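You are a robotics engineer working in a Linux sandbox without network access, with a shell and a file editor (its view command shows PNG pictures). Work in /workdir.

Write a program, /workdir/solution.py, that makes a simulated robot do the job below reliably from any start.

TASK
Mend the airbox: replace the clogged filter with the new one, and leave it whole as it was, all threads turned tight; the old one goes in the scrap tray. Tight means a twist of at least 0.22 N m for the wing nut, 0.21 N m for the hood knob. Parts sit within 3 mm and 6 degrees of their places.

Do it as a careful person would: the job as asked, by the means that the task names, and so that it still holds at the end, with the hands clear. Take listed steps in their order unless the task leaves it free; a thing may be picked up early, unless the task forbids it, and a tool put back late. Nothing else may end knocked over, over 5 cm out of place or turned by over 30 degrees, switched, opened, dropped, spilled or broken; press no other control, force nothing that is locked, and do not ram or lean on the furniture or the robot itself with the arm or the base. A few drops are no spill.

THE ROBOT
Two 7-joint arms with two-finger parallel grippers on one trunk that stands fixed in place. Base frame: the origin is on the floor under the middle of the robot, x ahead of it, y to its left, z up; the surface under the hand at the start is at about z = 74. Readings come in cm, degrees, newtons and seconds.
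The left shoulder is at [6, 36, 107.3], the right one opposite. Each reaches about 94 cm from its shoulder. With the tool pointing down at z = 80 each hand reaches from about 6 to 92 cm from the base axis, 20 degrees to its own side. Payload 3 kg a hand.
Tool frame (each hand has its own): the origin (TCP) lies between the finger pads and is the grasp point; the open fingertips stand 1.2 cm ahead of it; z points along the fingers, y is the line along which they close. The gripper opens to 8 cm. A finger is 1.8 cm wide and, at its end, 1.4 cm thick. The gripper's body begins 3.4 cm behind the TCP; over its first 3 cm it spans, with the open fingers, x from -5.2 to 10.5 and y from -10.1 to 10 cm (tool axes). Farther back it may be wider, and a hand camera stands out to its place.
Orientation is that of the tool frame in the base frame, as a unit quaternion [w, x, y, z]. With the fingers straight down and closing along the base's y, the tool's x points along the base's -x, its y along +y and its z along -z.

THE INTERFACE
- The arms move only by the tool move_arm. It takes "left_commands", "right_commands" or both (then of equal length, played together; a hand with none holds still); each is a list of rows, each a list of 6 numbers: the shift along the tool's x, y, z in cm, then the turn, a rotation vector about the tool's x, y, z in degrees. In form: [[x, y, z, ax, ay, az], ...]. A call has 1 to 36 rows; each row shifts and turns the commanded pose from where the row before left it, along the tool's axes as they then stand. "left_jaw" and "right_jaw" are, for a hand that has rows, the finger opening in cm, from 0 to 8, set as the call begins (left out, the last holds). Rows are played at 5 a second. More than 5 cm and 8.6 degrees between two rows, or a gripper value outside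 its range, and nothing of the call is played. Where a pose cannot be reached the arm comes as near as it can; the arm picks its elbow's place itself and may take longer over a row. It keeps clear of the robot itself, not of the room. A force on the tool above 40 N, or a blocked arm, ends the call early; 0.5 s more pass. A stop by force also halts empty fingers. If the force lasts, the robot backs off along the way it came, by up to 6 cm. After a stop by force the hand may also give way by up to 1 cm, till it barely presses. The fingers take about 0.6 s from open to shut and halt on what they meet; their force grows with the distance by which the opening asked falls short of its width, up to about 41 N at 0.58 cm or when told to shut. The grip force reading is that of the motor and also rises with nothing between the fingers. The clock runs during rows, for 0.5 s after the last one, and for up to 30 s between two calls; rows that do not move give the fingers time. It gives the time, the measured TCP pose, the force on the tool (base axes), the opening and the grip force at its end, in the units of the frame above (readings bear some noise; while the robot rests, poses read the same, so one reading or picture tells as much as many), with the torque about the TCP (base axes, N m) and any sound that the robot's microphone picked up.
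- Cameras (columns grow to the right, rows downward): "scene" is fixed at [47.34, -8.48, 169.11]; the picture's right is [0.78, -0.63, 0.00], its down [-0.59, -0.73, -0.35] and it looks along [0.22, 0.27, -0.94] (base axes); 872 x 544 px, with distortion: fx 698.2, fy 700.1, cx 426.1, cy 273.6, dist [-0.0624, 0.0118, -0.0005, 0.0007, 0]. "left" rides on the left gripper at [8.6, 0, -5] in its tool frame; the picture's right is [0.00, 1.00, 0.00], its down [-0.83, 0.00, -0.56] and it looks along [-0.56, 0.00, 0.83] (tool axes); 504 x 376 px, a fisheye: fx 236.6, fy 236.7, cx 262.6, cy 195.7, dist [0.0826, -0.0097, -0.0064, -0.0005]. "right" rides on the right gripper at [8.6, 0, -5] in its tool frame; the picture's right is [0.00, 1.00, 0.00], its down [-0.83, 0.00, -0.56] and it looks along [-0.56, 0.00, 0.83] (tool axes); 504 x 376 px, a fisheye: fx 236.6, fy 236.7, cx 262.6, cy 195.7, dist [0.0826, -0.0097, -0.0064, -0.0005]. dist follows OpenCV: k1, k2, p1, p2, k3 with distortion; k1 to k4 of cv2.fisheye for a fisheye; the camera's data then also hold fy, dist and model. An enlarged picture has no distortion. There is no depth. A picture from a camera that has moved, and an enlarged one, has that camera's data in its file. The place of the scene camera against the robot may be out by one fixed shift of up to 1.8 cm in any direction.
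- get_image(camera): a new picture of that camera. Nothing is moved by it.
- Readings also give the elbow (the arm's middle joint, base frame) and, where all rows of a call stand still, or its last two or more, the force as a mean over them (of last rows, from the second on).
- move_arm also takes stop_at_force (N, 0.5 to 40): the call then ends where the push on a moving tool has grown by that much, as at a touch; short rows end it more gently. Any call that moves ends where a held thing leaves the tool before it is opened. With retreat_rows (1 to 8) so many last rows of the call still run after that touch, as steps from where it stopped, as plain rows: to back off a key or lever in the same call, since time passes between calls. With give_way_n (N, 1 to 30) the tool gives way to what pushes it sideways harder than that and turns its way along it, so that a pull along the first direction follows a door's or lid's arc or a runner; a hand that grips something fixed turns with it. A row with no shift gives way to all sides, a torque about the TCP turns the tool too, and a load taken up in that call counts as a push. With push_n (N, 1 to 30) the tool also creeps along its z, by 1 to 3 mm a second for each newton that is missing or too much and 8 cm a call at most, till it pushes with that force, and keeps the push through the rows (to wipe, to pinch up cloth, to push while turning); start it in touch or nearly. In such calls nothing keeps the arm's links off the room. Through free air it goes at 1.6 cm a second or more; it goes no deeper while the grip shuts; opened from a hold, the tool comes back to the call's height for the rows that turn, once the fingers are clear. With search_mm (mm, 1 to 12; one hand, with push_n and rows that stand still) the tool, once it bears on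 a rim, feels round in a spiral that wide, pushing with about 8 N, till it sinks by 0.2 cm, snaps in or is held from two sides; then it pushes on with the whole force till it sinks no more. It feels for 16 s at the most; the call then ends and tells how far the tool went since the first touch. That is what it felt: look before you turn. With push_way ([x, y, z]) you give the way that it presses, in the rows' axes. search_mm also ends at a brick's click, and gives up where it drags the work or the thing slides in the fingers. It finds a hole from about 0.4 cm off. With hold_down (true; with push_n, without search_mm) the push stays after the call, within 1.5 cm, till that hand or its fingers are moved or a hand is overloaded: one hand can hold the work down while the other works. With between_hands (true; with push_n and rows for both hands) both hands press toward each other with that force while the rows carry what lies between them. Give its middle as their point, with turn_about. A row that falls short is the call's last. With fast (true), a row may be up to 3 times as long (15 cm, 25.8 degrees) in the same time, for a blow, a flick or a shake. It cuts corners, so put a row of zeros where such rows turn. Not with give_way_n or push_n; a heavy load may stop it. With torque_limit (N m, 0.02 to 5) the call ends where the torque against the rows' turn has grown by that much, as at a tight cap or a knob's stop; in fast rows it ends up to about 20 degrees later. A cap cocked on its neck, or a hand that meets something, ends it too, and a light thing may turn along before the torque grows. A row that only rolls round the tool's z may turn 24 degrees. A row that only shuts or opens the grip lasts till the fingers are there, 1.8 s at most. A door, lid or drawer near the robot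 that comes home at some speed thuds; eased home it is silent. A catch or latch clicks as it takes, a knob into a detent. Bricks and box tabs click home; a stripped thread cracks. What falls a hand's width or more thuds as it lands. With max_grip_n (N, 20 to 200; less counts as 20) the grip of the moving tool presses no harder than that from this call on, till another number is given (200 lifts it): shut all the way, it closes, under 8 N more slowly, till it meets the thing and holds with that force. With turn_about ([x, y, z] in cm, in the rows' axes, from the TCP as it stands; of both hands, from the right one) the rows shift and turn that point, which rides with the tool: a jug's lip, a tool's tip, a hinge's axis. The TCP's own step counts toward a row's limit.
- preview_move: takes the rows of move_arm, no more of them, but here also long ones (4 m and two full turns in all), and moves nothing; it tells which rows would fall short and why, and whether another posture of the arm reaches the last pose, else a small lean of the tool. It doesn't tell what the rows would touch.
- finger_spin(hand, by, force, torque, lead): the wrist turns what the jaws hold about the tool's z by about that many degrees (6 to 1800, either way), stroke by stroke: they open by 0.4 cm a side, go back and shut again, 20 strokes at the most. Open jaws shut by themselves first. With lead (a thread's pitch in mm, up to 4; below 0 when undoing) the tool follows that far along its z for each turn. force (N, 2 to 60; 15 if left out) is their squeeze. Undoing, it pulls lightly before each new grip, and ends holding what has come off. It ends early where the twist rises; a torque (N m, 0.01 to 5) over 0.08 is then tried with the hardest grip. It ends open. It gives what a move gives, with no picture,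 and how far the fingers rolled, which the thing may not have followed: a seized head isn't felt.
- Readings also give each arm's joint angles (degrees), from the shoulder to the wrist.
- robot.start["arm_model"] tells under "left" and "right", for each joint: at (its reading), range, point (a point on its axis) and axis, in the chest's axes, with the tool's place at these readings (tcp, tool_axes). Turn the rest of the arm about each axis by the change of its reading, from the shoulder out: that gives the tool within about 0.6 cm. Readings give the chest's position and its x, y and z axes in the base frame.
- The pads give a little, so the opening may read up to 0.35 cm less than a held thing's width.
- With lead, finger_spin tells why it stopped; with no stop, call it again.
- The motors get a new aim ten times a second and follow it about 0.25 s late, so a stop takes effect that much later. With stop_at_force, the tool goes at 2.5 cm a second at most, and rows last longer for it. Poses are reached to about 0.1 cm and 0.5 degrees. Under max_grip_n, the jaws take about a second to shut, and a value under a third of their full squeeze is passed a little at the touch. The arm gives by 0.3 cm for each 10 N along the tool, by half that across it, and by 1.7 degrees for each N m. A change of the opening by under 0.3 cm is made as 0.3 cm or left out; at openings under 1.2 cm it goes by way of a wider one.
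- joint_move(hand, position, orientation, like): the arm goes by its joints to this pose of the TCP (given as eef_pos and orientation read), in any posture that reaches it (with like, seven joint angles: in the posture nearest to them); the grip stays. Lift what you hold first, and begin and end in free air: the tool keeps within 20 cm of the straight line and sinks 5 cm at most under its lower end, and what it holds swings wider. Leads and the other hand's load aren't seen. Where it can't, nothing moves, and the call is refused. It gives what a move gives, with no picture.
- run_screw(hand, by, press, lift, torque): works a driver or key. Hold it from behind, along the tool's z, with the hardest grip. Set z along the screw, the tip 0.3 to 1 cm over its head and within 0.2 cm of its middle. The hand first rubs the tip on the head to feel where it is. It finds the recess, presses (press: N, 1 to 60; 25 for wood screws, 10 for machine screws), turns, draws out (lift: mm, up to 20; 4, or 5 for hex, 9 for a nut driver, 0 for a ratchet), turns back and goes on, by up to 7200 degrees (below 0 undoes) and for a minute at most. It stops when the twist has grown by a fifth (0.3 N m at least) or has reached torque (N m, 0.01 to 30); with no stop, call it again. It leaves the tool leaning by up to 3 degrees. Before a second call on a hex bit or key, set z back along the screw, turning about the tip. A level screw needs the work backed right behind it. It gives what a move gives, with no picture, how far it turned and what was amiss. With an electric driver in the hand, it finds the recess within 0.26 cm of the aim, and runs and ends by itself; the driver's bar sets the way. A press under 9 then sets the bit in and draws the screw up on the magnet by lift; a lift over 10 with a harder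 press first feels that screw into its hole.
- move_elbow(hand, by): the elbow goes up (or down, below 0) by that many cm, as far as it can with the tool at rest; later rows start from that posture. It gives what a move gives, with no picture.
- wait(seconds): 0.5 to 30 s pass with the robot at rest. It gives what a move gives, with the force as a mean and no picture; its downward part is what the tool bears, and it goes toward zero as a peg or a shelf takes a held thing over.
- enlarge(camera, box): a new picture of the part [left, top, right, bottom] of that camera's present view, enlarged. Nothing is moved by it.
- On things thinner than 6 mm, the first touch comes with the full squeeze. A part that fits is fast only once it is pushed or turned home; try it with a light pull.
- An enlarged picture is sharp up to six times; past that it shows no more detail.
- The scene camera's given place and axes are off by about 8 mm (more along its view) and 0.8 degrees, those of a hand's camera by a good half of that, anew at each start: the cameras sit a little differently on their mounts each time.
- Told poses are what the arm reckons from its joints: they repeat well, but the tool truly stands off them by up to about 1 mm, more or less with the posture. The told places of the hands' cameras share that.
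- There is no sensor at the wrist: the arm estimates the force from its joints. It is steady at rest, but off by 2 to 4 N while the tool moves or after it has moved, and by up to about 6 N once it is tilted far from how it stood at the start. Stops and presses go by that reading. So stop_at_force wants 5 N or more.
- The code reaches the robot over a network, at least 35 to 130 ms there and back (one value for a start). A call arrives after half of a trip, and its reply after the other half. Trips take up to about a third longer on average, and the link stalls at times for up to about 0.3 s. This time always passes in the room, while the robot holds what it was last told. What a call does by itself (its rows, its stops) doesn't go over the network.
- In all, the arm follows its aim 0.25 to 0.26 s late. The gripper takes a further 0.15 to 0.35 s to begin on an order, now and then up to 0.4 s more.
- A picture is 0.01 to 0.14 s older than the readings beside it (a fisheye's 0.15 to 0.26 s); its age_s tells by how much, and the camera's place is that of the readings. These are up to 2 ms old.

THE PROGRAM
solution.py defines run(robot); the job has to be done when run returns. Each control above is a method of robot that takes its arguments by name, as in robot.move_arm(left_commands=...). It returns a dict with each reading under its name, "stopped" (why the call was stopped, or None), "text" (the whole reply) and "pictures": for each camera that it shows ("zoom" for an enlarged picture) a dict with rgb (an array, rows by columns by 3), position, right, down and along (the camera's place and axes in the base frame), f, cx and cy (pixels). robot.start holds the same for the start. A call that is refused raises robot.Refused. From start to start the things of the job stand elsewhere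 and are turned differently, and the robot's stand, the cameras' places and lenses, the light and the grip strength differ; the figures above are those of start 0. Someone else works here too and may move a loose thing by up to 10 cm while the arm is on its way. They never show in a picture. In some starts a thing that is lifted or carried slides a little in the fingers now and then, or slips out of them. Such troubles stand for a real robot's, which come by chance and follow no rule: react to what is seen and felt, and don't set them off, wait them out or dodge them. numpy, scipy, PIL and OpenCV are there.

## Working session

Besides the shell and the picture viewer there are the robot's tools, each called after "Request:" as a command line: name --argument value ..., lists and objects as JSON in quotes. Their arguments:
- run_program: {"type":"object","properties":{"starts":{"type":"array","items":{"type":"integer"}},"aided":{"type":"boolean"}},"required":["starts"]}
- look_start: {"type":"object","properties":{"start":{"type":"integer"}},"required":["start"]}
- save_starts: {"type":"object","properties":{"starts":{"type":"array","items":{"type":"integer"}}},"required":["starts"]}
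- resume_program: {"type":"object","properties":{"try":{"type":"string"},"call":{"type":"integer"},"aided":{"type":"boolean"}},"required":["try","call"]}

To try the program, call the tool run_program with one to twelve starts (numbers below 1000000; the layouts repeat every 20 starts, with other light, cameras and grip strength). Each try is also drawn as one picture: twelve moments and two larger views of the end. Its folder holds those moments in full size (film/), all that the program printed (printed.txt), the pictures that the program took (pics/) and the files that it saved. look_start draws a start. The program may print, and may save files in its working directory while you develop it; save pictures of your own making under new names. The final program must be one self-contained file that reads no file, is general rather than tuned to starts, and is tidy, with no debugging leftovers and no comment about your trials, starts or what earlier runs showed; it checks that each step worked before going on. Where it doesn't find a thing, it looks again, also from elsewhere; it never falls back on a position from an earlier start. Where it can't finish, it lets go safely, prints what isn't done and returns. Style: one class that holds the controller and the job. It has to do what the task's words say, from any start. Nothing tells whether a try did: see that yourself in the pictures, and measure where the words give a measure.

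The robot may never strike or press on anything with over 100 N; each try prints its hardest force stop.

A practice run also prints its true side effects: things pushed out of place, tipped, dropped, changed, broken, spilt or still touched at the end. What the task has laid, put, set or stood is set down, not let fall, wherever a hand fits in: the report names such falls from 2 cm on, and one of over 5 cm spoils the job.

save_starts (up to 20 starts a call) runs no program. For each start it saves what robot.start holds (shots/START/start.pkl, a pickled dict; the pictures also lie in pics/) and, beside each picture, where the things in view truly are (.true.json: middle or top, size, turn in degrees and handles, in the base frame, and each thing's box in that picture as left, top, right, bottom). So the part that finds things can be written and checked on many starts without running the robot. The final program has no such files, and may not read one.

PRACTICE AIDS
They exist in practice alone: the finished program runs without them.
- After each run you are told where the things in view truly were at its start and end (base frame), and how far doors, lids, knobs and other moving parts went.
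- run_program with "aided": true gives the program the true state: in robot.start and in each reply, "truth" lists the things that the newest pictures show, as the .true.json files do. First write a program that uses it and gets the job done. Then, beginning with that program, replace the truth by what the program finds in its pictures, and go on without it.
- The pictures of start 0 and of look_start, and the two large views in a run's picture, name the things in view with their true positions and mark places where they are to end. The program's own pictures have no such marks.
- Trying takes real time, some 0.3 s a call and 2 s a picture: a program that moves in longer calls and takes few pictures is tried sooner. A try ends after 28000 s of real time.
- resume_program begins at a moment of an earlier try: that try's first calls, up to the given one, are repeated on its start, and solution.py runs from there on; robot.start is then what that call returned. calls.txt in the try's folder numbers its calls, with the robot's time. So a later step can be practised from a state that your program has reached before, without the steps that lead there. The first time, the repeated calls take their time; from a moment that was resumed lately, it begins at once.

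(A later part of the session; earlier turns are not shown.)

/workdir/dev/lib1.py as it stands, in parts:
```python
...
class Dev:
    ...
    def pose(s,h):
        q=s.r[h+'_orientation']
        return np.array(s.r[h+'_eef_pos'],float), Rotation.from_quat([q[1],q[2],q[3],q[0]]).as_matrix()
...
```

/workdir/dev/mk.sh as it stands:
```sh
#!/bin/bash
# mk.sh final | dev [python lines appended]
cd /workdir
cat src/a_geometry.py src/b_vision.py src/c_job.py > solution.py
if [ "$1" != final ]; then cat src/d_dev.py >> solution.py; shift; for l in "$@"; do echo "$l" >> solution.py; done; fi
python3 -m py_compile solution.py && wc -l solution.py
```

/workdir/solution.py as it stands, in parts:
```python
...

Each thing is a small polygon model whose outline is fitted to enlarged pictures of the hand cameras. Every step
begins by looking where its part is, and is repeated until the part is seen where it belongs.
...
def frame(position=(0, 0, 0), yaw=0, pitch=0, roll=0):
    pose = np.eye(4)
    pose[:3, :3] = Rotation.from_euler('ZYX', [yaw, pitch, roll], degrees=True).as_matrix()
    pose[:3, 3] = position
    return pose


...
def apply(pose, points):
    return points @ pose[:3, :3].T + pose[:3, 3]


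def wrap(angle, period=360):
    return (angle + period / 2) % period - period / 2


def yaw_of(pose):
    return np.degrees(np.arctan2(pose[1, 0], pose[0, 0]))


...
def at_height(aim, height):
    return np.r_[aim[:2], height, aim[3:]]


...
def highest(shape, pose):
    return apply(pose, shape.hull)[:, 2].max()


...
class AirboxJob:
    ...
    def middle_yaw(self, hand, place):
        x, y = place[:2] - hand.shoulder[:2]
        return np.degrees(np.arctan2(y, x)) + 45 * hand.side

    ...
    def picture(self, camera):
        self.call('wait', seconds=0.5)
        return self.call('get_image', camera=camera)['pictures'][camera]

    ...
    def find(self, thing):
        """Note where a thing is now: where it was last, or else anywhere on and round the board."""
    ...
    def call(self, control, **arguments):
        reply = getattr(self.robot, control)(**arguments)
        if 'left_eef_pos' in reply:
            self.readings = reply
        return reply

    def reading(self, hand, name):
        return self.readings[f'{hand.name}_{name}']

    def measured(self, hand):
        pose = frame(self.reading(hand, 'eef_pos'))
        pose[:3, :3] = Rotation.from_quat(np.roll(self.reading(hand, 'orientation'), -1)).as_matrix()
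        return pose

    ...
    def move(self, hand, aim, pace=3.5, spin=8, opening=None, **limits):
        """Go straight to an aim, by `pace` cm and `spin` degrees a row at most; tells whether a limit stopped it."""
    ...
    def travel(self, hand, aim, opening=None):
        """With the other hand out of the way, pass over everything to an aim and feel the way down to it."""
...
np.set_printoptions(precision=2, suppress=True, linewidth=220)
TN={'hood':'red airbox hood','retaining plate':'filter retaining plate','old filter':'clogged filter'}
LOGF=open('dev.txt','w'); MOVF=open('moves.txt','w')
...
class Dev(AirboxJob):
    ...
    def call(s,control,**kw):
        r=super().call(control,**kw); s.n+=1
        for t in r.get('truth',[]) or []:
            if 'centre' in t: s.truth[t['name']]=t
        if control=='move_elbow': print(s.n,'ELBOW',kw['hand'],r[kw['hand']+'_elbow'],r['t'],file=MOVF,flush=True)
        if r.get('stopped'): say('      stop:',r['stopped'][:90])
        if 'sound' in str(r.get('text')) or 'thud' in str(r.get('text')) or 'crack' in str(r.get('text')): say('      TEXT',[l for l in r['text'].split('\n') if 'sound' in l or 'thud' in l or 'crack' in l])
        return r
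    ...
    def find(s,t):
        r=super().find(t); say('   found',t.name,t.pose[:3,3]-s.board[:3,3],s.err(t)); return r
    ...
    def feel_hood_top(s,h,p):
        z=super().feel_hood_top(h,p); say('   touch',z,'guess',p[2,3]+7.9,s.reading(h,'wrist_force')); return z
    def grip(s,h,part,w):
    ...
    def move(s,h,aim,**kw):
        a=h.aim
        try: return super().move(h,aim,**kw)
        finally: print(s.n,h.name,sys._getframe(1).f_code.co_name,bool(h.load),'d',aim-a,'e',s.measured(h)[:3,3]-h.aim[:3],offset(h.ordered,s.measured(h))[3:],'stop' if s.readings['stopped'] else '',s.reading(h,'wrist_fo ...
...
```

View /tmp/m.png

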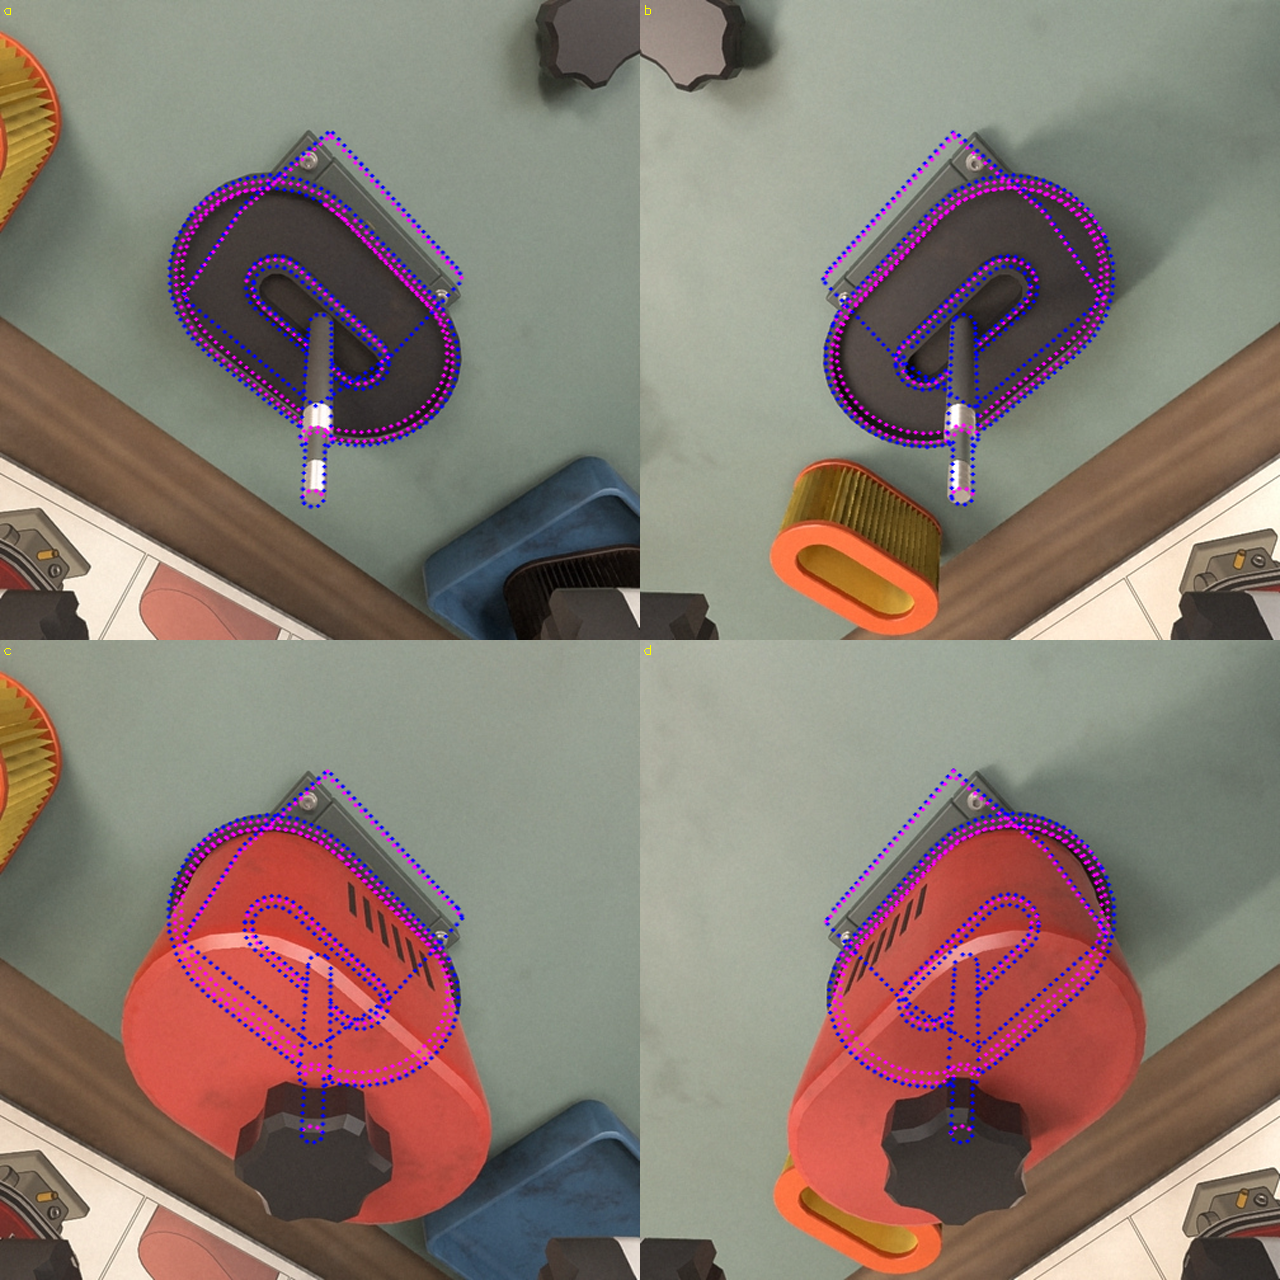

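```bash
cd /workdir; ls runs/030_start21/state*; cat > dev/x2.py <<'E'
RESUME='/workdir/runs/030_start21/state_0193.pkl'
def run(robot):
    s=Dev(robot); h=s.right; part=s.hood
    def tr():
        s.call('wait',seconds=0.5); r=s.call('get_image',camera='right')
        k=s.truth['red airbox hood']; return k['centre'],k['yaw'],k['tilt'],s.reading(h,'wrist_force')
    print(s.measured(h)[:3,3],h.aim,tr())
    r=robot.preview_move(right_commands=[[0,0,0,0,55,0],[0,0,0,0,-110,0],[0,0,0,0,55,0],[0,0,0,85,0,0],[0,0,0,0,0,170],[80,0,0,0,0,0]]); print({k:v for k,v in r.items() if k!='pictures'})
    # drag
    c=apply(part.pose,part.shape.centre); top=highest(part.shape,part.pose)
    yaw=yaw_of(part.pose)+90; yaw=s.middle_yaw(h,c)+wrap(yaw-s.middle_yaw(h,c),180)
    a=np.r_[c[:2],top+1.2,yaw,0,0]
    s.travel(h,at_height(a,a[2]+2),1.5)
    s.move(h,at_height(a,a[2]-1),pace=.15,stop_at_force=6); print('touch',h.aim,tr())
    s.move(h,at_height(h.aim,h.aim[2]-0.12)); print('press',tr())
    s.move(h,h.aim+[-3,3,0,0,0,0],pace=.4); print('drag',h.aim,tr())
    s.move(h,h.aim+[0,0,0,-25,0,0],spin=3); print('turn',h.aim,tr())
    s.move(h,at_height(h.aim,h.aim[2]+3))
    part.pose=frame((-3,3,0))@frame([*c[:2],0])@frame(yaw=-25)@frame([*-c[:2],0])@part.pose
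    s.find(part)
    way=-part.pose[:3,2]; 
    F=frame([*part.pose[:2,3],s.board[2,3]],np.degrees(np.arctan2(way[1],way[0])))
    mid=s.middle_yaw(h,c); yaw=mid+wrap(yaw_of(F)-mid,180)
    def aim(phi,extra):
        p=apply(F@frame((extra,0,0),pitch=phi),np.array([-7.9,0,4.8]))+F[:3,:3]@[-0.9,0,1.2]
        return np.r_[p,yaw,0,0]
    s.travel(h,aim(0,-1),1.5)
    for phi in range(0,80,10):
        st=s.move(h,aim(phi,0.2+0.01*phi),pace=.3,stop_at_force=10); print(phi,st,tr(),flush=True)
    s.find(part)
E
dev/mk.sh dev; cat dev/x2.py >> solution.py
```

```text
runs/030_start21/state_0000.pkl
runs/030_start21/state_0040.pkl
runs/030_start21/state_0055.pkl
runs/030_start21/state_0068.pkl
runs/030_start21/state_0115.pkl
runs/030_start21/state_0148.pkl
runs/030_start21/state_0155.pkl
runs/030_start21/state_0169.pkl
runs/030_start21/state_0193.pkl
runs/030_start21/state_0199.pkl
runs/030_start21/state_0205.pkl
runs/030_start21/state_0211.pkl
runs/030_start21/state_0217.pkl
runs/030_start21/state_0223.pkl
runs/030_start21/state_0229.pkl
runs/030_start21/state_0235.pkl
1260 solution.py
```

Request:
resume_program --try "030_start21" --call 193 --aided true

```text
start 21: the program ran to its end; ended at 469 s after 69 calls; force stops 0; side effects: none; picture: runs/031_start21/film.png
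truly, at the start (base frame, cm): new filter middle [55.6, -30.3, 77.7], turned -164.0 degrees; red airbox hood middle [50.0, -10.0, 83.5], turned -90.0 degrees; hood knob middle [50.0, -10.0, 88.4], turned -90.0 degrees; scrap tray top [52.5, 11.5, 75.8], turned -90.0 degrees; airbox base middle [50.0, -10.0, 81.9], turned -90.0 degrees; scrap tray middle [52.5, 11.5, 76.8], turned -90.0 degrees; airbox leaflet middle [73.0, -11.4, 87.3], turned -89.0 degrees; airbox board middle [45.5, -10.0, 75.2], turned -90.0 degrees
truly, at the end (base frame, cm): new filter middle [55.6, -30.3, 77.7], turned -164.0 degrees; filter retaining plate middle [50.0, -10.0, 84.6], turned -89.0 degrees; red airbox hood middle [44.4, -32.2, 78.3], turned -154.0 degrees; wing nut middle [50.0, -10.0, 86.1], turned -89.0 degrees; hood knob middle [38.5, -10.0, 76.3], turned 53.0 degrees; clogged filter middle [50.0, -10.0, 81.9], turned -89.0 degrees; scrap tray top [52.5, 11.5, 75.8], turned -90.0 degrees; airbox base middle [50.0, -10.0, 81.9], turned -89.0 degrees; airbox board middle [45.5, -10.0, 75.2], turned -90.0 degrees; airbox leaflet middle [73.0, -11.4, 87.3], turned -89.0 degrees; scrap tray middle [52.5, 11.5, 76.8], turned -90.0 degrees
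 5: joint 2, 7 at its end (1 is at the shoulder); short by 0.2 cm and 26.0 degrees; no clear posture reaches the last pose from here)', 'right hand would fall short': 'row 5, 6 (row 5: joint 2, 7 at its end (1 is at the shoulder); short by 0.2 cm and 26.0 degrees; no clear posture reaches the last pose from here)', 'truth': [{'name': 'new filter', 'centre': [55.6, -30.3, 77.7], 'size': [8.2, 4.4, 4.6], 'yaw': -164.0, 'tilt': 0, 'foot_top_z': [75.4, 80.0]}, {'name': 'filter retaining plate', 'centre': [50.0, -10.0, 84.6], 'size': [7.4, 4.2, 1.6], 'yaw': -89.0, 'tilt': 0, 'foot_top_z': [83.8, 85.4]}, {'name': 'red airbox hood', 'centre': [46.1, -34.6, 78.3], 'size': [9.8, 5.8, 7.9], 'yaw': -151.0, 'tilt': 90, 'foot_top_z': [75.4, 81.2]}, {'name': 'wing nut', 'centre': [50.0, -10.0, 86.1], 'size': [3.4, 1.5, 1.5], 'yaw': -89.0, 'tilt': 0, 'foot_top_z': [85.4, 86.9]}, {'name': 'hood knob', 'centre': [38.5, -10.0, 76.3], 'size': [3.1, 3.1, 1.8], 'yaw': 53.0, 'tilt': 0, 'foot_top_z': [75.4, 77.2]}, {'name': 'scrap tray', 'top': [52.5, 11.5, 75.8], 'size': [12.8, 9.8], 'yaw': -90.0}, {'name': 'airbox base', 'centre': [50.0, -10.0, 81.9], 'size': [10.7, 6.7, 13.0], 'yaw': -89.0, 'tilt': 0, 'foot_top_z': [75.4, 88.4]}, {'name': 'airbox board', 'centre': [45.5, -10.0, 75.2], 'size': [64.0, 30.0, 2.4], 'yaw': -90.0, 'tilt': 0, 'foot_top_z': [74.0, 76.4]}, {'name': 'airbox leaflet', 'centre': [73.0, -11.4, 87.3], 'size': [42.0, 19.3, 26.5], 'yaw': -89.0, 'tilt': 0, 'foot_top_z': [74.0, 100.5]}, {'name': 'scrap tray', 'centre': [52.5, 11.5, 76.8], 'size': [14.0, 11.0, 2.8], 'yaw': -90.0, 'tilt': 0, 'foot_top_z': [75.4, 78.2]}]}
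touch [ 46.36 -35.11  82.46 119.33  -0.1    0.06] ([46.1, -34.6, 78.3], -151.0, 90, [2.1, -0.5, 2.0])
press ([46.1, -34.6, 78.3], -151.0, 90, [1.6, -0.5, 4.5])
drag [ 43.36 -32.11  82.34 119.33  -0.1    0.06] ([44.8, -32.9, 78.3], -150.0, 90, [1.9, -1.4, 4.1])
turn [ 43.36 -32.11  82.34  94.33  -0.1    0.06] ([44.8, -33.0, 78.3], -154.0, 90, [1.8, -1.5, 5.4])
0 False ([44.7, -32.8, 78.3], -154.0, 90, [-0.5, -1.5, 1.0])
10 False ([44.4, -32.2, 78.3], -154.0, 90, [-0.9, -0.4, -0.5])
20 False ([44.4, -32.2, 78.3], -154.0, 90, [0.4, -1.4, -1.2])
30 False ([44.4, -32.2, 78.3], -154.0, 90, [2.2, -1.5, -0.9])
40 False ([44.4, -32.2, 78.3], -154.0, 90, [1.2, -1.2, -0.5])
50 False ([44.4, -32.2, 78.3], -154.0, 90, [1.1, -1.8, -0.1])
60 False ([44.4, -32.2, 78.3], -154.0, 90, [1.9, -1.2, -0.8])
70 False ([44.4, -32.2, 78.3], -154.0, 90, [1.5, -0.1, 1.3])
```

```bash
cd /workdir; ls; ls dev src; wc -l src/*; cat dev/mk.sh; cat src/a_geometry.py
```

```text
__pycache__
dev
pics
runs
shots
solution.py
src
start0
dev:
ba.py
calib.py
e1.py
e10.py
e11.py
e12.py
e13.py
e14.py
e15.py
e16.py
e2.py
e3.py
e4.py
e5.py
e6.py
e7.py
e8.py
e9.py
ed.py
ev.py
fit.py
lg.py
lib0.py
lib1.py
mk.sh
mont.py
shapefit.py
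shapes.py
show.py
v.py
vis.py
x1.py
x2.py

src:
a_geometry.py
b_vision.py
c_job.py
d_dev.py
  195 src/a_geometry.py
  232 src/b_vision.py
  736 src/c_job.py
   97 src/d_dev.py
 1260 total
#!/bin/bash
# mk.sh final | dev [python lines appended]
cd /workdir
cat src/a_geometry.py src/b_vision.py src/c_job.py > solution.py
if [ "$1" != final ]; then cat src/d_dev.py >> solution.py; shift; for l in "$@"; do echo "$l" >> solution.py; done; fi
python3 -m py_compile solution.py && wc -l solution.py
"""Replace the clogged filter of an airbox.

Each thing is a small polygon model whose outline is fitted to enlarged pictures of the hand cameras. Every step
begins by looking where its part is, and is repeated until the part is seen where it belongs.

Lengths are in cm and angles in degrees. A pose is a 4 x 4 matrix; the origin of a thing is the middle of its foot.
An aim is (x, y, z, yaw, lean, roll) of a tool: with all angles zero it points down with its camera toward the
robot, and a lean above zero raises the camera. InterruptedError ends one attempt at a step, RuntimeError the job.
"""
import itertools
from types import SimpleNamespace

import cv2
import numpy as np
from numpy.linalg import inv, norm
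from scipy.optimize import least_squares
from scipy.spatial import ConvexHull
from scipy.spatial.transform import Rotation


# Poses

def frame(position=(0, 0, 0), yaw=0, pitch=0, roll=0):
    pose = np.eye(4)
    pose[:3, :3] = Rotation.from_euler('ZYX', [yaw, pitch, roll], degrees=True).as_matrix()
    pose[:3, 3] = position
    return pose


def nudge(change):
    """The pose for a shift and a rotation vector."""
    pose = np.eye(4)
    pose[:3, :3] = Rotation.from_rotvec(change[3:], degrees=True).as_matrix()
    pose[:3, 3] = change[:3]
    return pose


def offset(start, end):
    """The shift and rotation vector from one pose to another, in the axes of the first."""
    step = inv(start) @ end
    return np.r_[step[:3, 3], Rotation.from_matrix(step[:3, :3]).as_rotvec(degrees=True)]


def changed(pose, pivot, change):
    """A pose, shifted and turned in the axes of a pivot."""
    return pivot @ nudge(change) @ inv(pivot) @ pose


def apply(pose, points):
    return points @ pose[:3, :3].T + pose[:3, 3]


def wrap(angle, period=360):
    return (angle + period / 2) % period - period / 2


def yaw_of(pose):
    return np.degrees(np.arctan2(pose[1, 0], pose[0, 0]))


def tilt_of(pose):
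    return np.degrees(np.arccos(np.clip(pose[2, 2], -1, 1)))


def tool_pose(aim):
    return frame(aim[:3], *aim[3:]) @ frame(pitch=180)


def aim_of(pose, near_yaw):
    yaw, lean, roll = Rotation.from_matrix(pose[:3, :3] * [-1, 1, -1]).as_euler('ZYX', degrees=True)
    return np.r_[pose[:3, 3], near_yaw + wrap(yaw - near_yaw), lean, roll]


def at_height(aim, height):
    return np.r_[aim[:2], height, aim[3:]]


# Shapes, each made of lofts: closed stacks of rings with equally many corners

def oval(half, profile, steps=12, wide=0):
    """Rings of arcs whose centres lie at x = +-half and y = +-wide, one for each (radius, z)."""
    turn = np.linspace(-np.pi / 2, np.pi / 2, steps + 1)
    side = np.repeat([1, -1], steps + 1)
    cos, sin = side * np.tile(np.cos(turn), 2), side * np.tile(np.sin(turn), 2)
    return np.array([np.c_[(r > 0) * half * side + r * cos, (r > 0) * wide * np.sign(sin) + r * sin, z + 0 * cos]
                     for r, z in profile])


def star(lobe, count, profile):
    """Rings that repeat the (angle, radius) corners of one lobe, one for each (scale, z)."""
    turn = np.radians([angle + 360 * k / count for k in range(count) for angle, _ in lobe])
    ring = np.c_[np.cos(turn), np.sin(turn)] * np.array([[radius] for _, radius in lobe] * count)
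    return np.array([np.c_[scale * ring, np.full(len(ring), z)] for scale, z in profile])


def slab(corners, half):
    """A polygon of (y, z) corners, drawn out to x = +-half."""
    corners = np.array(corners, float)
    middle = corners.mean(0)
    return np.array([np.insert(middle + scale * (corners - middle), 0, x, axis=1)
                     for scale, x in ((0, half), (1, half), (1, -half), (0, -half))])


def make_shape(*lofts):
    """Faces, edges (each with the normals on its two sides) and surface points of some lofts."""
    quads, normals, areas, edges, sides = [], [], [], [], []
    for ring in lofts:
        beside, above = np.roll(ring, -1, 1), np.roll(ring, -1, 0)
        quad = np.stack([ring, beside, np.roll(beside, -1, 0), above], 2)
        normal = np.cross(quad[:, :, 2] - quad[:, :, 0], quad[:, :, 3] - quad[:, :, 1])
        if np.sum(normal * ring) < 0:
            quad, normal = quad[:, :, ::-1], -normal
        area = norm(normal, axis=2)
        real = area > 1e-7
        normal = normal / np.maximum(area, 1e-9)[..., None]
        filled = np.where(real[..., None], normal, np.roll(normal, -1, 1))
        quads.append(quad[real])
        normals.append(normal[real])
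        areas.append(area[real])
        edges += [np.stack([ring, end], 2).reshape(-1, 2, 3) for end in (beside, above)]
        sides += [np.stack([n, np.roll(n, 1, axis)], 2).reshape(-1, 2, 3) for axis, n in enumerate((normal, filled))]
    quads, normals, areas, edges, sides = map(np.concatenate, (quads, normals, areas, edges, sides))
    bend = (sides[:, 0] * sides[:, 1]).sum(1)
    keep = (norm(sides, axis=2).min(1) > 0.5) & (norm(edges[:, 1] - edges[:, 0], axis=1) > 1e-6) & (bend < 0.9999)
    points = np.vstack([edges[keep, 0] * (1 - k) + edges[keep, 1] * k for k in np.linspace(0, 1, 7)])
    hull = points[ConvexHull(points).vertices]
    centre = np.average(quads.mean(1), axis=0, weights=areas)
    return SimpleNamespace(quads=quads, normals=normals, edges=edges[keep], sides=sides[keep], sharp=bend[keep] < 0.8,
                           points=points[np.unique(np.round(points / 0.7), axis=0, return_index=True)[1]],
                           hull=hull, centre=centre, radius=norm(hull - centre, axis=1).max())


def resting_poses(shape):
    """The different ways in which a shape can lie on the plane z = 0, with its centre over the origin."""
    hull, poses = ConvexHull(shape.hull), []
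    for corners, plane in zip(shape.hull[hull.simplices], hull.equations):
        down, height = plane[:3], -plane[:3] @ shape.centre - plane[3]
        shares = np.linalg.lstsq(corners.T - shape.centre[:, None], down, rcond=None)[0]
        pose = np.eye(4)
        pose[:3, :3] = Rotation.align_vectors([0, 0, -1], down)[0].as_matrix()
        pose[:3, 3] = [0, 0, height] - pose[:3, :3] @ shape.centre
        if shares.min() > -1e-6:
            poses.append((height, pose))
    distinct = []
    for _, pose in sorted(poses, key=lambda entry: entry[0]):
        if all(abs(tilt_of(pose) - tilt_of(other)) > 15 for other in distinct):
            distinct.append(pose)
    return distinct


def lowest(shape, pose):
    return apply(pose, shape.hull)[:, 2].min()


def highest(shape, pose):
    return apply(pose, shape.hull)[:, 2].max()


WING = slab([(0.6, 0.02), (1.666, 0.72), (1.666, 1.38), (1.035, 1.38), (0.6, 0.62)], 0.183)
NUT = make_shape(oval(0, [(0.745, 0), (0.745, 0.76), (0.43, 0.76), (0.43, 0)]), WING, WING * [-1, -1, 1])
KNOB = make_shape(star([(-7.5, 1.6), (7.5, 1.6), (22, 1.35), (30, 1.33), (38, 1.35)], 6,
                       [(0, 0.58), (1, 0.58), (1, 1.58), (0.877, 1.79), (0, 1.79)]),
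                  oval(0, [(0.87, 0), (0.87, 0.59), (0.25, 0.59), (0.25, 0)]))
HOOD = make_shape(np.r_[oval(2.01, [(2.91, 0), (2.76, 7.7), (2.51, 7.9)]), oval(0, [(0.37, 7.9), (0.37, 7.52)]),
                        oval(2.01, [(2.55, 7.52), (2.7, 0)])])
PLATE = make_shape(np.r_[oval(1.9, [(1.0, 0), (1.0, 0.48), (2.08, 0.48), (2.08, 0.67)]),
                         oval(0.99, [(0.99, 0.67), (0.99, 1.6)]), oval(0, [(0.46, 1.6), (0.46, 0)])])
FILTER = make_shape(oval(1.9, [(2.19, 0), (2.19, 0.35), (2.16, 0.35), (2.16, 4.25), (2.19, 4.25), (2.19, 4.6),
                               (1.11, 4.6), (1.11, 0)]))
BASE = make_shape(oval(2.0, [(0, 3.97), (3.3, 3.97), (3.3, 4.65), (3.11, 4.65), (3.0, 4.2), (0, 4.2)]),
                  oval(1.93, [(1.0, 4.2), (0.98, 4.5), (0.77, 4.5), (0.77, 4.2)]),
                  oval(0, [(0, 4.2), (0.38, 4.2), (0.38, 10.79), (0.235, 10.79), (0.235, 13), (0, 13)], 8))
TRAY = make_shape(oval(6.03, [(0, 0), (0.89, 0), (0.95, 2.73), (0.72, 2.73), (0.56, 0.4), (0, 0.4)], 9, 4.52))
FINGER = make_shape(slab([(0, 1.2), (1.4, 1.2), (1.6, -0.9), (3.2, -3.4), (1.4, -3.4), (0, -0.9)], 0.9))


def hand_boxes(opening):
    """Middles and half sizes of boxes round the fingers, palm, camera and wrist, in the tool's axes."""
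    side = opening / 2 + 0.7
    boxes = np.array([[(0, side, -1.1), (0.9, 0.7, 2.3)], [(0, -side, -1.1), (0.9, 0.7, 2.3)],
                      [(0, 0, -4.2), (2.3, 10.2, 0.8)], [(0, 0, -7.5), (3.2, 10.2, 2.5)],
                      [(6.8, 0, -6.4), (3.8, 2.2, 2.5)], [(0, 0, -16.4), (5.2, 5.2, 10)]])
    return boxes[:, 0], boxes[:, 1]


def hand_corners(opening):
    middles, halves = hand_boxes(opening)
    return np.vstack([middles + halves * signs for signs in itertools.product((-1, 1), repeat=3)])


def hand_gaps(tool, opening, points):
    """How far each of the hand's boxes stays from the nearest of some points."""
    middles, halves = hand_boxes(opening)
    return (np.abs(apply(inv(tool), points)[:, None] - middles) - halves).max(2).min(0)
```

```bash
cd /workdir; cat src/b_vision.py
```

```text
# Pictures. A body is a (shape, pose) pair; a shot is a picture with its camera's pose and its edges.

def camera_pose(picture):
    left, _, right = np.linalg.svd(np.array([picture['right'], picture['down'], picture['along']]).T)
    pose = frame(picture['position'])
    pose[:3, :3] = left @ right
    return pose


def project(picture, camera, points):
    local = (points - camera[:3, 3]) @ camera[:3, :3]
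    if picture.get('model') == 'fisheye':
        across = np.hypot(local[..., 0], local[..., 1]) + 1e-9
        angle = np.arctan2(across, local[..., 2])
        scale = angle * np.polyval([*picture['dist'][::-1], 1], angle ** 2) / across
    else:
        scale = 1 / np.maximum(local[..., 2], 1e-3)
    focal = [picture['f'], picture.get('fy', picture['f'])]
    return local[..., :2] * scale[..., None] * focal + [picture['cx'], picture['cy']]


def point_seen(picture, pixel, height):
    """Where the ray through a pixel of a whole picture meets a level plane."""
    lens = np.array([[picture['f'], 0, picture['cx']], [0, picture['fy'], picture['cy']], [0, 0, 1]])
    undistort = cv2.fisheye.undistortPoints if picture['model'] == 'fisheye' else cv2.undistortPoints
    camera = camera_pose(picture)
    ray = camera[:3, :3] @ np.r_[undistort(np.array([[pixel]], float), lens, np.array(picture['dist'])).ravel(), 1]
    return camera[:3, 3] + ray * (height - camera[2, 3]) / ray[2]


def red_patches(picture):
    """The middles of the red patches in a picture, first those most surrounded by the green of the board."""
    red, green, blue = np.log(cv2.GaussianBlur(picture['rgb'].astype(np.float32), (0, 0), 1.5) + 12).transpose(2, 0, 1)
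    count, labels, stats, middles = cv2.connectedComponentsWithStats(np.uint8((red - green > 0.5)
                                                                              & (blue - green > -0.3)))
    ranked = []
    for label in range(1, count):
        if stats[label, cv2.CC_STAT_AREA] >= 150:
            ring = (cv2.dilate(np.uint8(labels == label), np.ones((41, 41))) > 0) & (labels != label)
            ranked.append((np.mean((red - green)[ring] < -0.04), label))
    return [middles[label] for _, label in sorted(ranked, reverse=True)]


def colour_spots(picture, camera, grid, bodies, thing):
    """Places of a level grid where something of a thing's colour and size stands out, apart from known bodies."""
    rgb, cell = picture['rgb'], norm(grid[0, 1] - grid[0, 0])
    free = np.uint8(rgb.max(2) > 3)
    for shape, pose in bodies:
        corners = np.clip(project(picture, camera, apply(pose, shape.hull)), -2000, 2000)
        cv2.fillConvexPoly(free, cv2.convexHull(corners.astype(np.int32)), 0)
    pixels = project(picture, camera, grid).astype(np.float32)
    plan = cv2.remap(rgb, pixels, None, cv2.INTER_LINEAR)
    seen = cv2.remap(cv2.erode(free, np.ones((5, 5))), pixels, None, cv2.INTER_NEAREST) > 0
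    if not seen.any():
        return []
    plan[~seen] = np.median(plan[seen], axis=0)
    size = thing.shape.radius / cell
    ground = cv2.medianBlur(plan, 2 * int(min(2.5 * size, 70)) + 1)
    answer = cv2.GaussianBlur(seen * (np.log((plan + 20.0) / (ground + 20.0)) @ thing.colour), (0, 0), 0.35 * size)
    spots = []
    while len(spots) < 3 and answer.max() > 0.06:
        row, column = np.unravel_index(answer.argmax(), answer.shape)
        spots.append(grid[row, column])
        cv2.circle(answer, (int(column), int(row)), int(1.3 * size), 0, -1)
    return spots


def make_shot(picture, camera, screens):
    """Screens are bodies that hide things in this picture alone."""
    image = cv2.GaussianBlur(np.log(picture['rgb'].astype(np.float32) + 25), (0, 0), 1.1)
    grey = image.mean(2, keepdims=True)
    image = np.dstack([grey, 1.5 * (image - grey)])
    dx, dy = cv2.Sobel(image, -1, 1, 0) / 8, cv2.Sobel(image, -1, 0, 1) / 8
    xx, xy, yy = (dx * dx).sum(2), (dx * dy).sum(2), (dy * dy).sum(2)
    angle, strength = np.arctan2(2 * xy, xx - yy) / 2, 1e4 * np.sqrt(np.hypot(2 * xy, xx - yy))
    lines = cv2.Canny(np.int16(strength * np.cos(angle)), np.int16(strength * np.sin(angle)), 70, 140, L2gradient=True)
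    distances = [cv2.distanceTransform(np.uint8((lines == 0) | (np.cos(2 * angle - k * np.pi / 6) < 0.8)),
                                       cv2.DIST_L2, 3) for k in range(12)]
    return SimpleNamespace(picture=picture, camera=camera, screens=screens, tensor=np.dstack([xx, xy, yy]),
                           distances=np.array(distances), size=np.array(xx.shape[::-1]))


def hidden(eye, points, bodies):
    """Which of the points lie behind a face of one of the bodies."""
    covered = np.zeros(len(points), bool)
    for shape, pose in bodies:
        start = apply(inv(pose), eye)
        rays, quads = apply(inv(pose), points) - start, shape.quads - start
        depth = (quads[:, 0] * shape.normals).sum(1)
        front = depth < 0
        walls = np.cross(np.roll(quads[front], -1, 1), quads[front]).reshape(-1, 3)
        through = ((rays @ walls.T).reshape(len(rays), front.sum(), 4) > -1e-9).all(2)
        rays = rays * (1 - 0.06 / norm(rays, axis=1, keepdims=True))
        covered |= (through & (rays @ shape.normals[front].T < depth[front])).any(1)
    return covered


def outline(shot, shape, pose, others, gap):
    """Points, `gap` pixels apart, on the edges of a shape that a shot should show; rims count more than creases."""
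    eye = shot.camera[:3, 3]
    front = ((apply(inv(pose), eye) - shape.edges[:, :1]) * shape.sides).sum(2) > 0
    rim = front[:, 0] != front[:, 1]
    shown = rim | front.all(1) & shape.sharp
    edges, rim = apply(pose, shape.edges[shown]), rim[shown]
    run = np.diff(project(shot.picture, shot.camera, edges), axis=1)[:, 0]
    lengths = np.minimum(norm(run, axis=1), 800) + 1e-9
    along = np.arange(gap / 2, lengths.sum(), gap)
    index = np.searchsorted(np.cumsum(lengths), along)
    share = ((np.cumsum(lengths)[index] - along) / lengths[index])[:, None]
    points = edges[index, 0] * share + edges[index, 1] * (1 - share)
    pixels = project(shot.picture, shot.camera, points)
    normals = run[index, ::-1] * [1, -1] / (norm(run[index], axis=1, keepdims=True) + 1e-9)
    seen = (pixels > 3).all(1) & (pixels < shot.size - 4).all(1)
    seen[seen] = ~hidden(eye, points[seen], [(shape, pose), *others, *shot.screens])
    return SimpleNamespace(points=points[seen], pixels=pixels[seen], normals=normals[seen],
                           weights=np.where(rim[index][seen], 1, 0.4),
                           grain=max(1, shot.picture['f'] / norm(apply(pose, shape.centre) - eye) / 50))


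def best_change(shots, shape, guess, pivot, others, changes):
    """Of many changes of a pose, the one that brings its outline nearest to like edges, and how near (0 to 1)."""
    turns = Rotation.from_rotvec(changes[:, 3:], degrees=True).as_matrix()
    merit = np.zeros(len(changes))
    for shot in shots:
        line = outline(shot, shape, changed(guess, pivot, changes[0]), others, 10)
        if len(line.points) < 6:
            continue
        points = apply(inv(pivot @ nudge(changes[0])), line.points) @ turns.transpose(0, 2, 1) + changes[:, None, :3]
        pixels = project(shot.picture, inv(pivot) @ shot.camera, points)
        blur = 2 + 0.12 * np.median(norm(pixels - pixels[0], axis=2))
        columns, rows = np.clip(np.round(pixels).astype(int), 0, shot.size - 1).transpose(2, 0, 1)
        way = np.round(np.arctan2(line.normals[:, 1], line.normals[:, 0]) * 12 / np.pi).astype(int) % 12
        merit += 1 / (1 + (shot.distances[way, rows, columns] / blur) ** 2) @ line.weights / line.weights.sum()
    return merit.max() / len(shots), changes[merit.argmax()]


def edge_misses(shot, line, blur):
    """How far the picture's edge lies from each outline point, the weight of that, and how well all match."""
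    if np.sum(line.weights == 1) < 6:
        return np.zeros(len(line.points)), np.zeros(len(line.points)), 0
    blur = blur * line.grain
    steps = np.arange(-int(3 * blur) - 2, int(3 * blur) + 3)
    probes = np.float32(line.pixels[:, None] + steps[:, None] * line.normals[:, None])
    xx, xy, yy = cv2.remap(shot.tensor, probes, None, cv2.INTER_LINEAR).transpose(2, 0, 1)
    nx, ny = line.normals.T[..., None]
    across = xx * nx * nx + 2 * xy * nx * ny + yy * ny * ny
    strength = np.sqrt(np.maximum(across - 4 * (xx + yy - across), 0))
    before, middle, after = strength[:, :-2], strength[:, 1:-1], strength[:, 2:]
    place = steps[1:-1] + np.clip((after - before) / np.maximum(4 * middle - 2 * before - 2 * after, 1e-9), -0.5, 0.5)
    pull = (middle > before) * (middle >= after) * middle ** 2 / (middle ** 2 + 0.012 ** 2)
    pull = pull * np.exp(-0.5 * (place / blur) ** 2)
    total = pull.sum(1)
    return ((pull * place).sum(1) / (total + 1e-9), line.weights * total / (total + 0.25) / (12 * blur ** 2),
            pull.max(1)[line.weights == 1].mean())


def edge_slopes(shot, line, pivot):
    """How each outline point moves across its edge as the shape shifts and turns in the axes of a pivot."""
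    moved = [project(shot.picture, shot.camera, apply(changed(np.eye(4), pivot, 1e-3 * unit), line.points))
             for unit in np.eye(6)]
    return 1e3 * ((np.array(moved) - line.pixels) * line.normals).sum(2).T


def polish(shots, shape, guess, pivot, others, spread, change):
    """Least squares fit of an outline, from a change that is nearly right; gives the match (0 to 1) and the pose."""
    for blur in (5, 3.5, 2.5, 2, 1.5, 1.5):
        stiffness, matches = np.diag(1 / np.square(spread)), []
        push = -stiffness @ change
        for shot in shots:
            line = outline(shot, shape, changed(guess, pivot, change), others, 6)
            slopes = edge_slopes(shot, line, frame(change[:3] @ pivot[:3, :3].T) @ pivot)
            misses, weights, match = edge_misses(shot, line, blur)
            stiffness += slopes.T @ (slopes * weights[:, None])
            push += slopes.T @ (misses * weights)
            matches.append(match)
        change = change + np.linalg.solve(stiffness, push)
    return np.mean(matches), changed(guess, pivot, change)


def fit(shots, shape, guesses, spread, others, pivot=None):
    """The best match of a shape near any of the guessed poses, and its pose.

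    Spread is the likely error of a guess as shift and turn: in the base's axes about the shape's centre, or in
    those of a given pivot.
    """
    chance, span = np.random.default_rng(0), 2.5 * np.array(spread)
    trials = [SimpleNamespace(guess=guess, pivot=frame(apply(guess, shape.centre)) if pivot is None else pivot,
                              change=np.zeros(6)) for guess in guesses]
    for scale, count, keep in ((1, 2000, 12), (0.3, 600, 6), (0.1, 400, 3)):
        for trial in trials:
            steps = np.r_[np.zeros((1, 6)), scale * span * chance.uniform(-1, 1, (count, 6))]
            trial.merit, trial.change = best_change(shots, shape, trial.guess, trial.pivot, others,
                                                    np.clip(trial.change + steps, -span, span))
        trials = sorted(trials, key=lambda trial: -trial.merit)[:keep]
    return max((polish(shots, shape, trial.guess, trial.pivot, others, spread, trial.change) for trial in trials),
               key=lambda result: result[0])


def hood_screens(pose):
    """What hides parts of the hood on the closed airbox."""
    return [(KNOB, pose @ frame((0, 0, 7.9))), (BASE, pose @ frame((0, 0, -4.2)))]


def calibrate(shots, guess, height_spread):
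    """How a camera sits off its told place, and the hood's pose, from shots of the closed airbox from all sides."""
    spread = np.array([0.4, 0.4, 0.4, 0.45, 0.45, 0.45, 2, 2, height_spread, 0.3, 0.3, 5])
    pivot = frame(apply(guess, HOOD.centre))
    seen = [fit([shot], HOOD, [guess], (1, 1, 0.7, 0.5, 0.5, 2), []) for shot in shots]

    def misses(change):
        points = apply(changed(guess, pivot, change[6:]), HOOD.hull[::2])
        return np.concatenate([change / spread] + [
            (project(shot.picture, shot.camera @ nudge(change[:6]), points)
             - project(shot.picture, shot.camera, apply(pose, HOOD.hull[::2]))).ravel() * match / 6
            for shot, (match, pose) in zip(shots, seen)])

    change = least_squares(misses, np.zeros(12), loss='soft_l1').x
    for blur in (4, 3, 2, 1.5, 1.5):
        stiffness, matches, pose = np.diag(1 / spread ** 2), [], changed(guess, pivot, change[6:])
        push = -stiffness @ change
        for told in shots:
            shot = SimpleNamespace(**{**vars(told), 'camera': told.camera @ nudge(change[:6])})
            line = outline(shot, HOOD, pose, hood_screens(pose), 6)
            slopes = np.c_[-edge_slopes(shot, line, shot.camera), edge_slopes(shot, line, pivot)]
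            errors, weights, match = edge_misses(shot, line, blur)
            stiffness += slopes.T @ (slopes * weights[:, None])
            push += slopes.T @ (errors * weights)
            matches.append(match)
        change = change + np.linalg.solve(stiffness, push)
    return np.mean(matches), nudge(change[:6]), changed(guess, pivot, change[6:])
```

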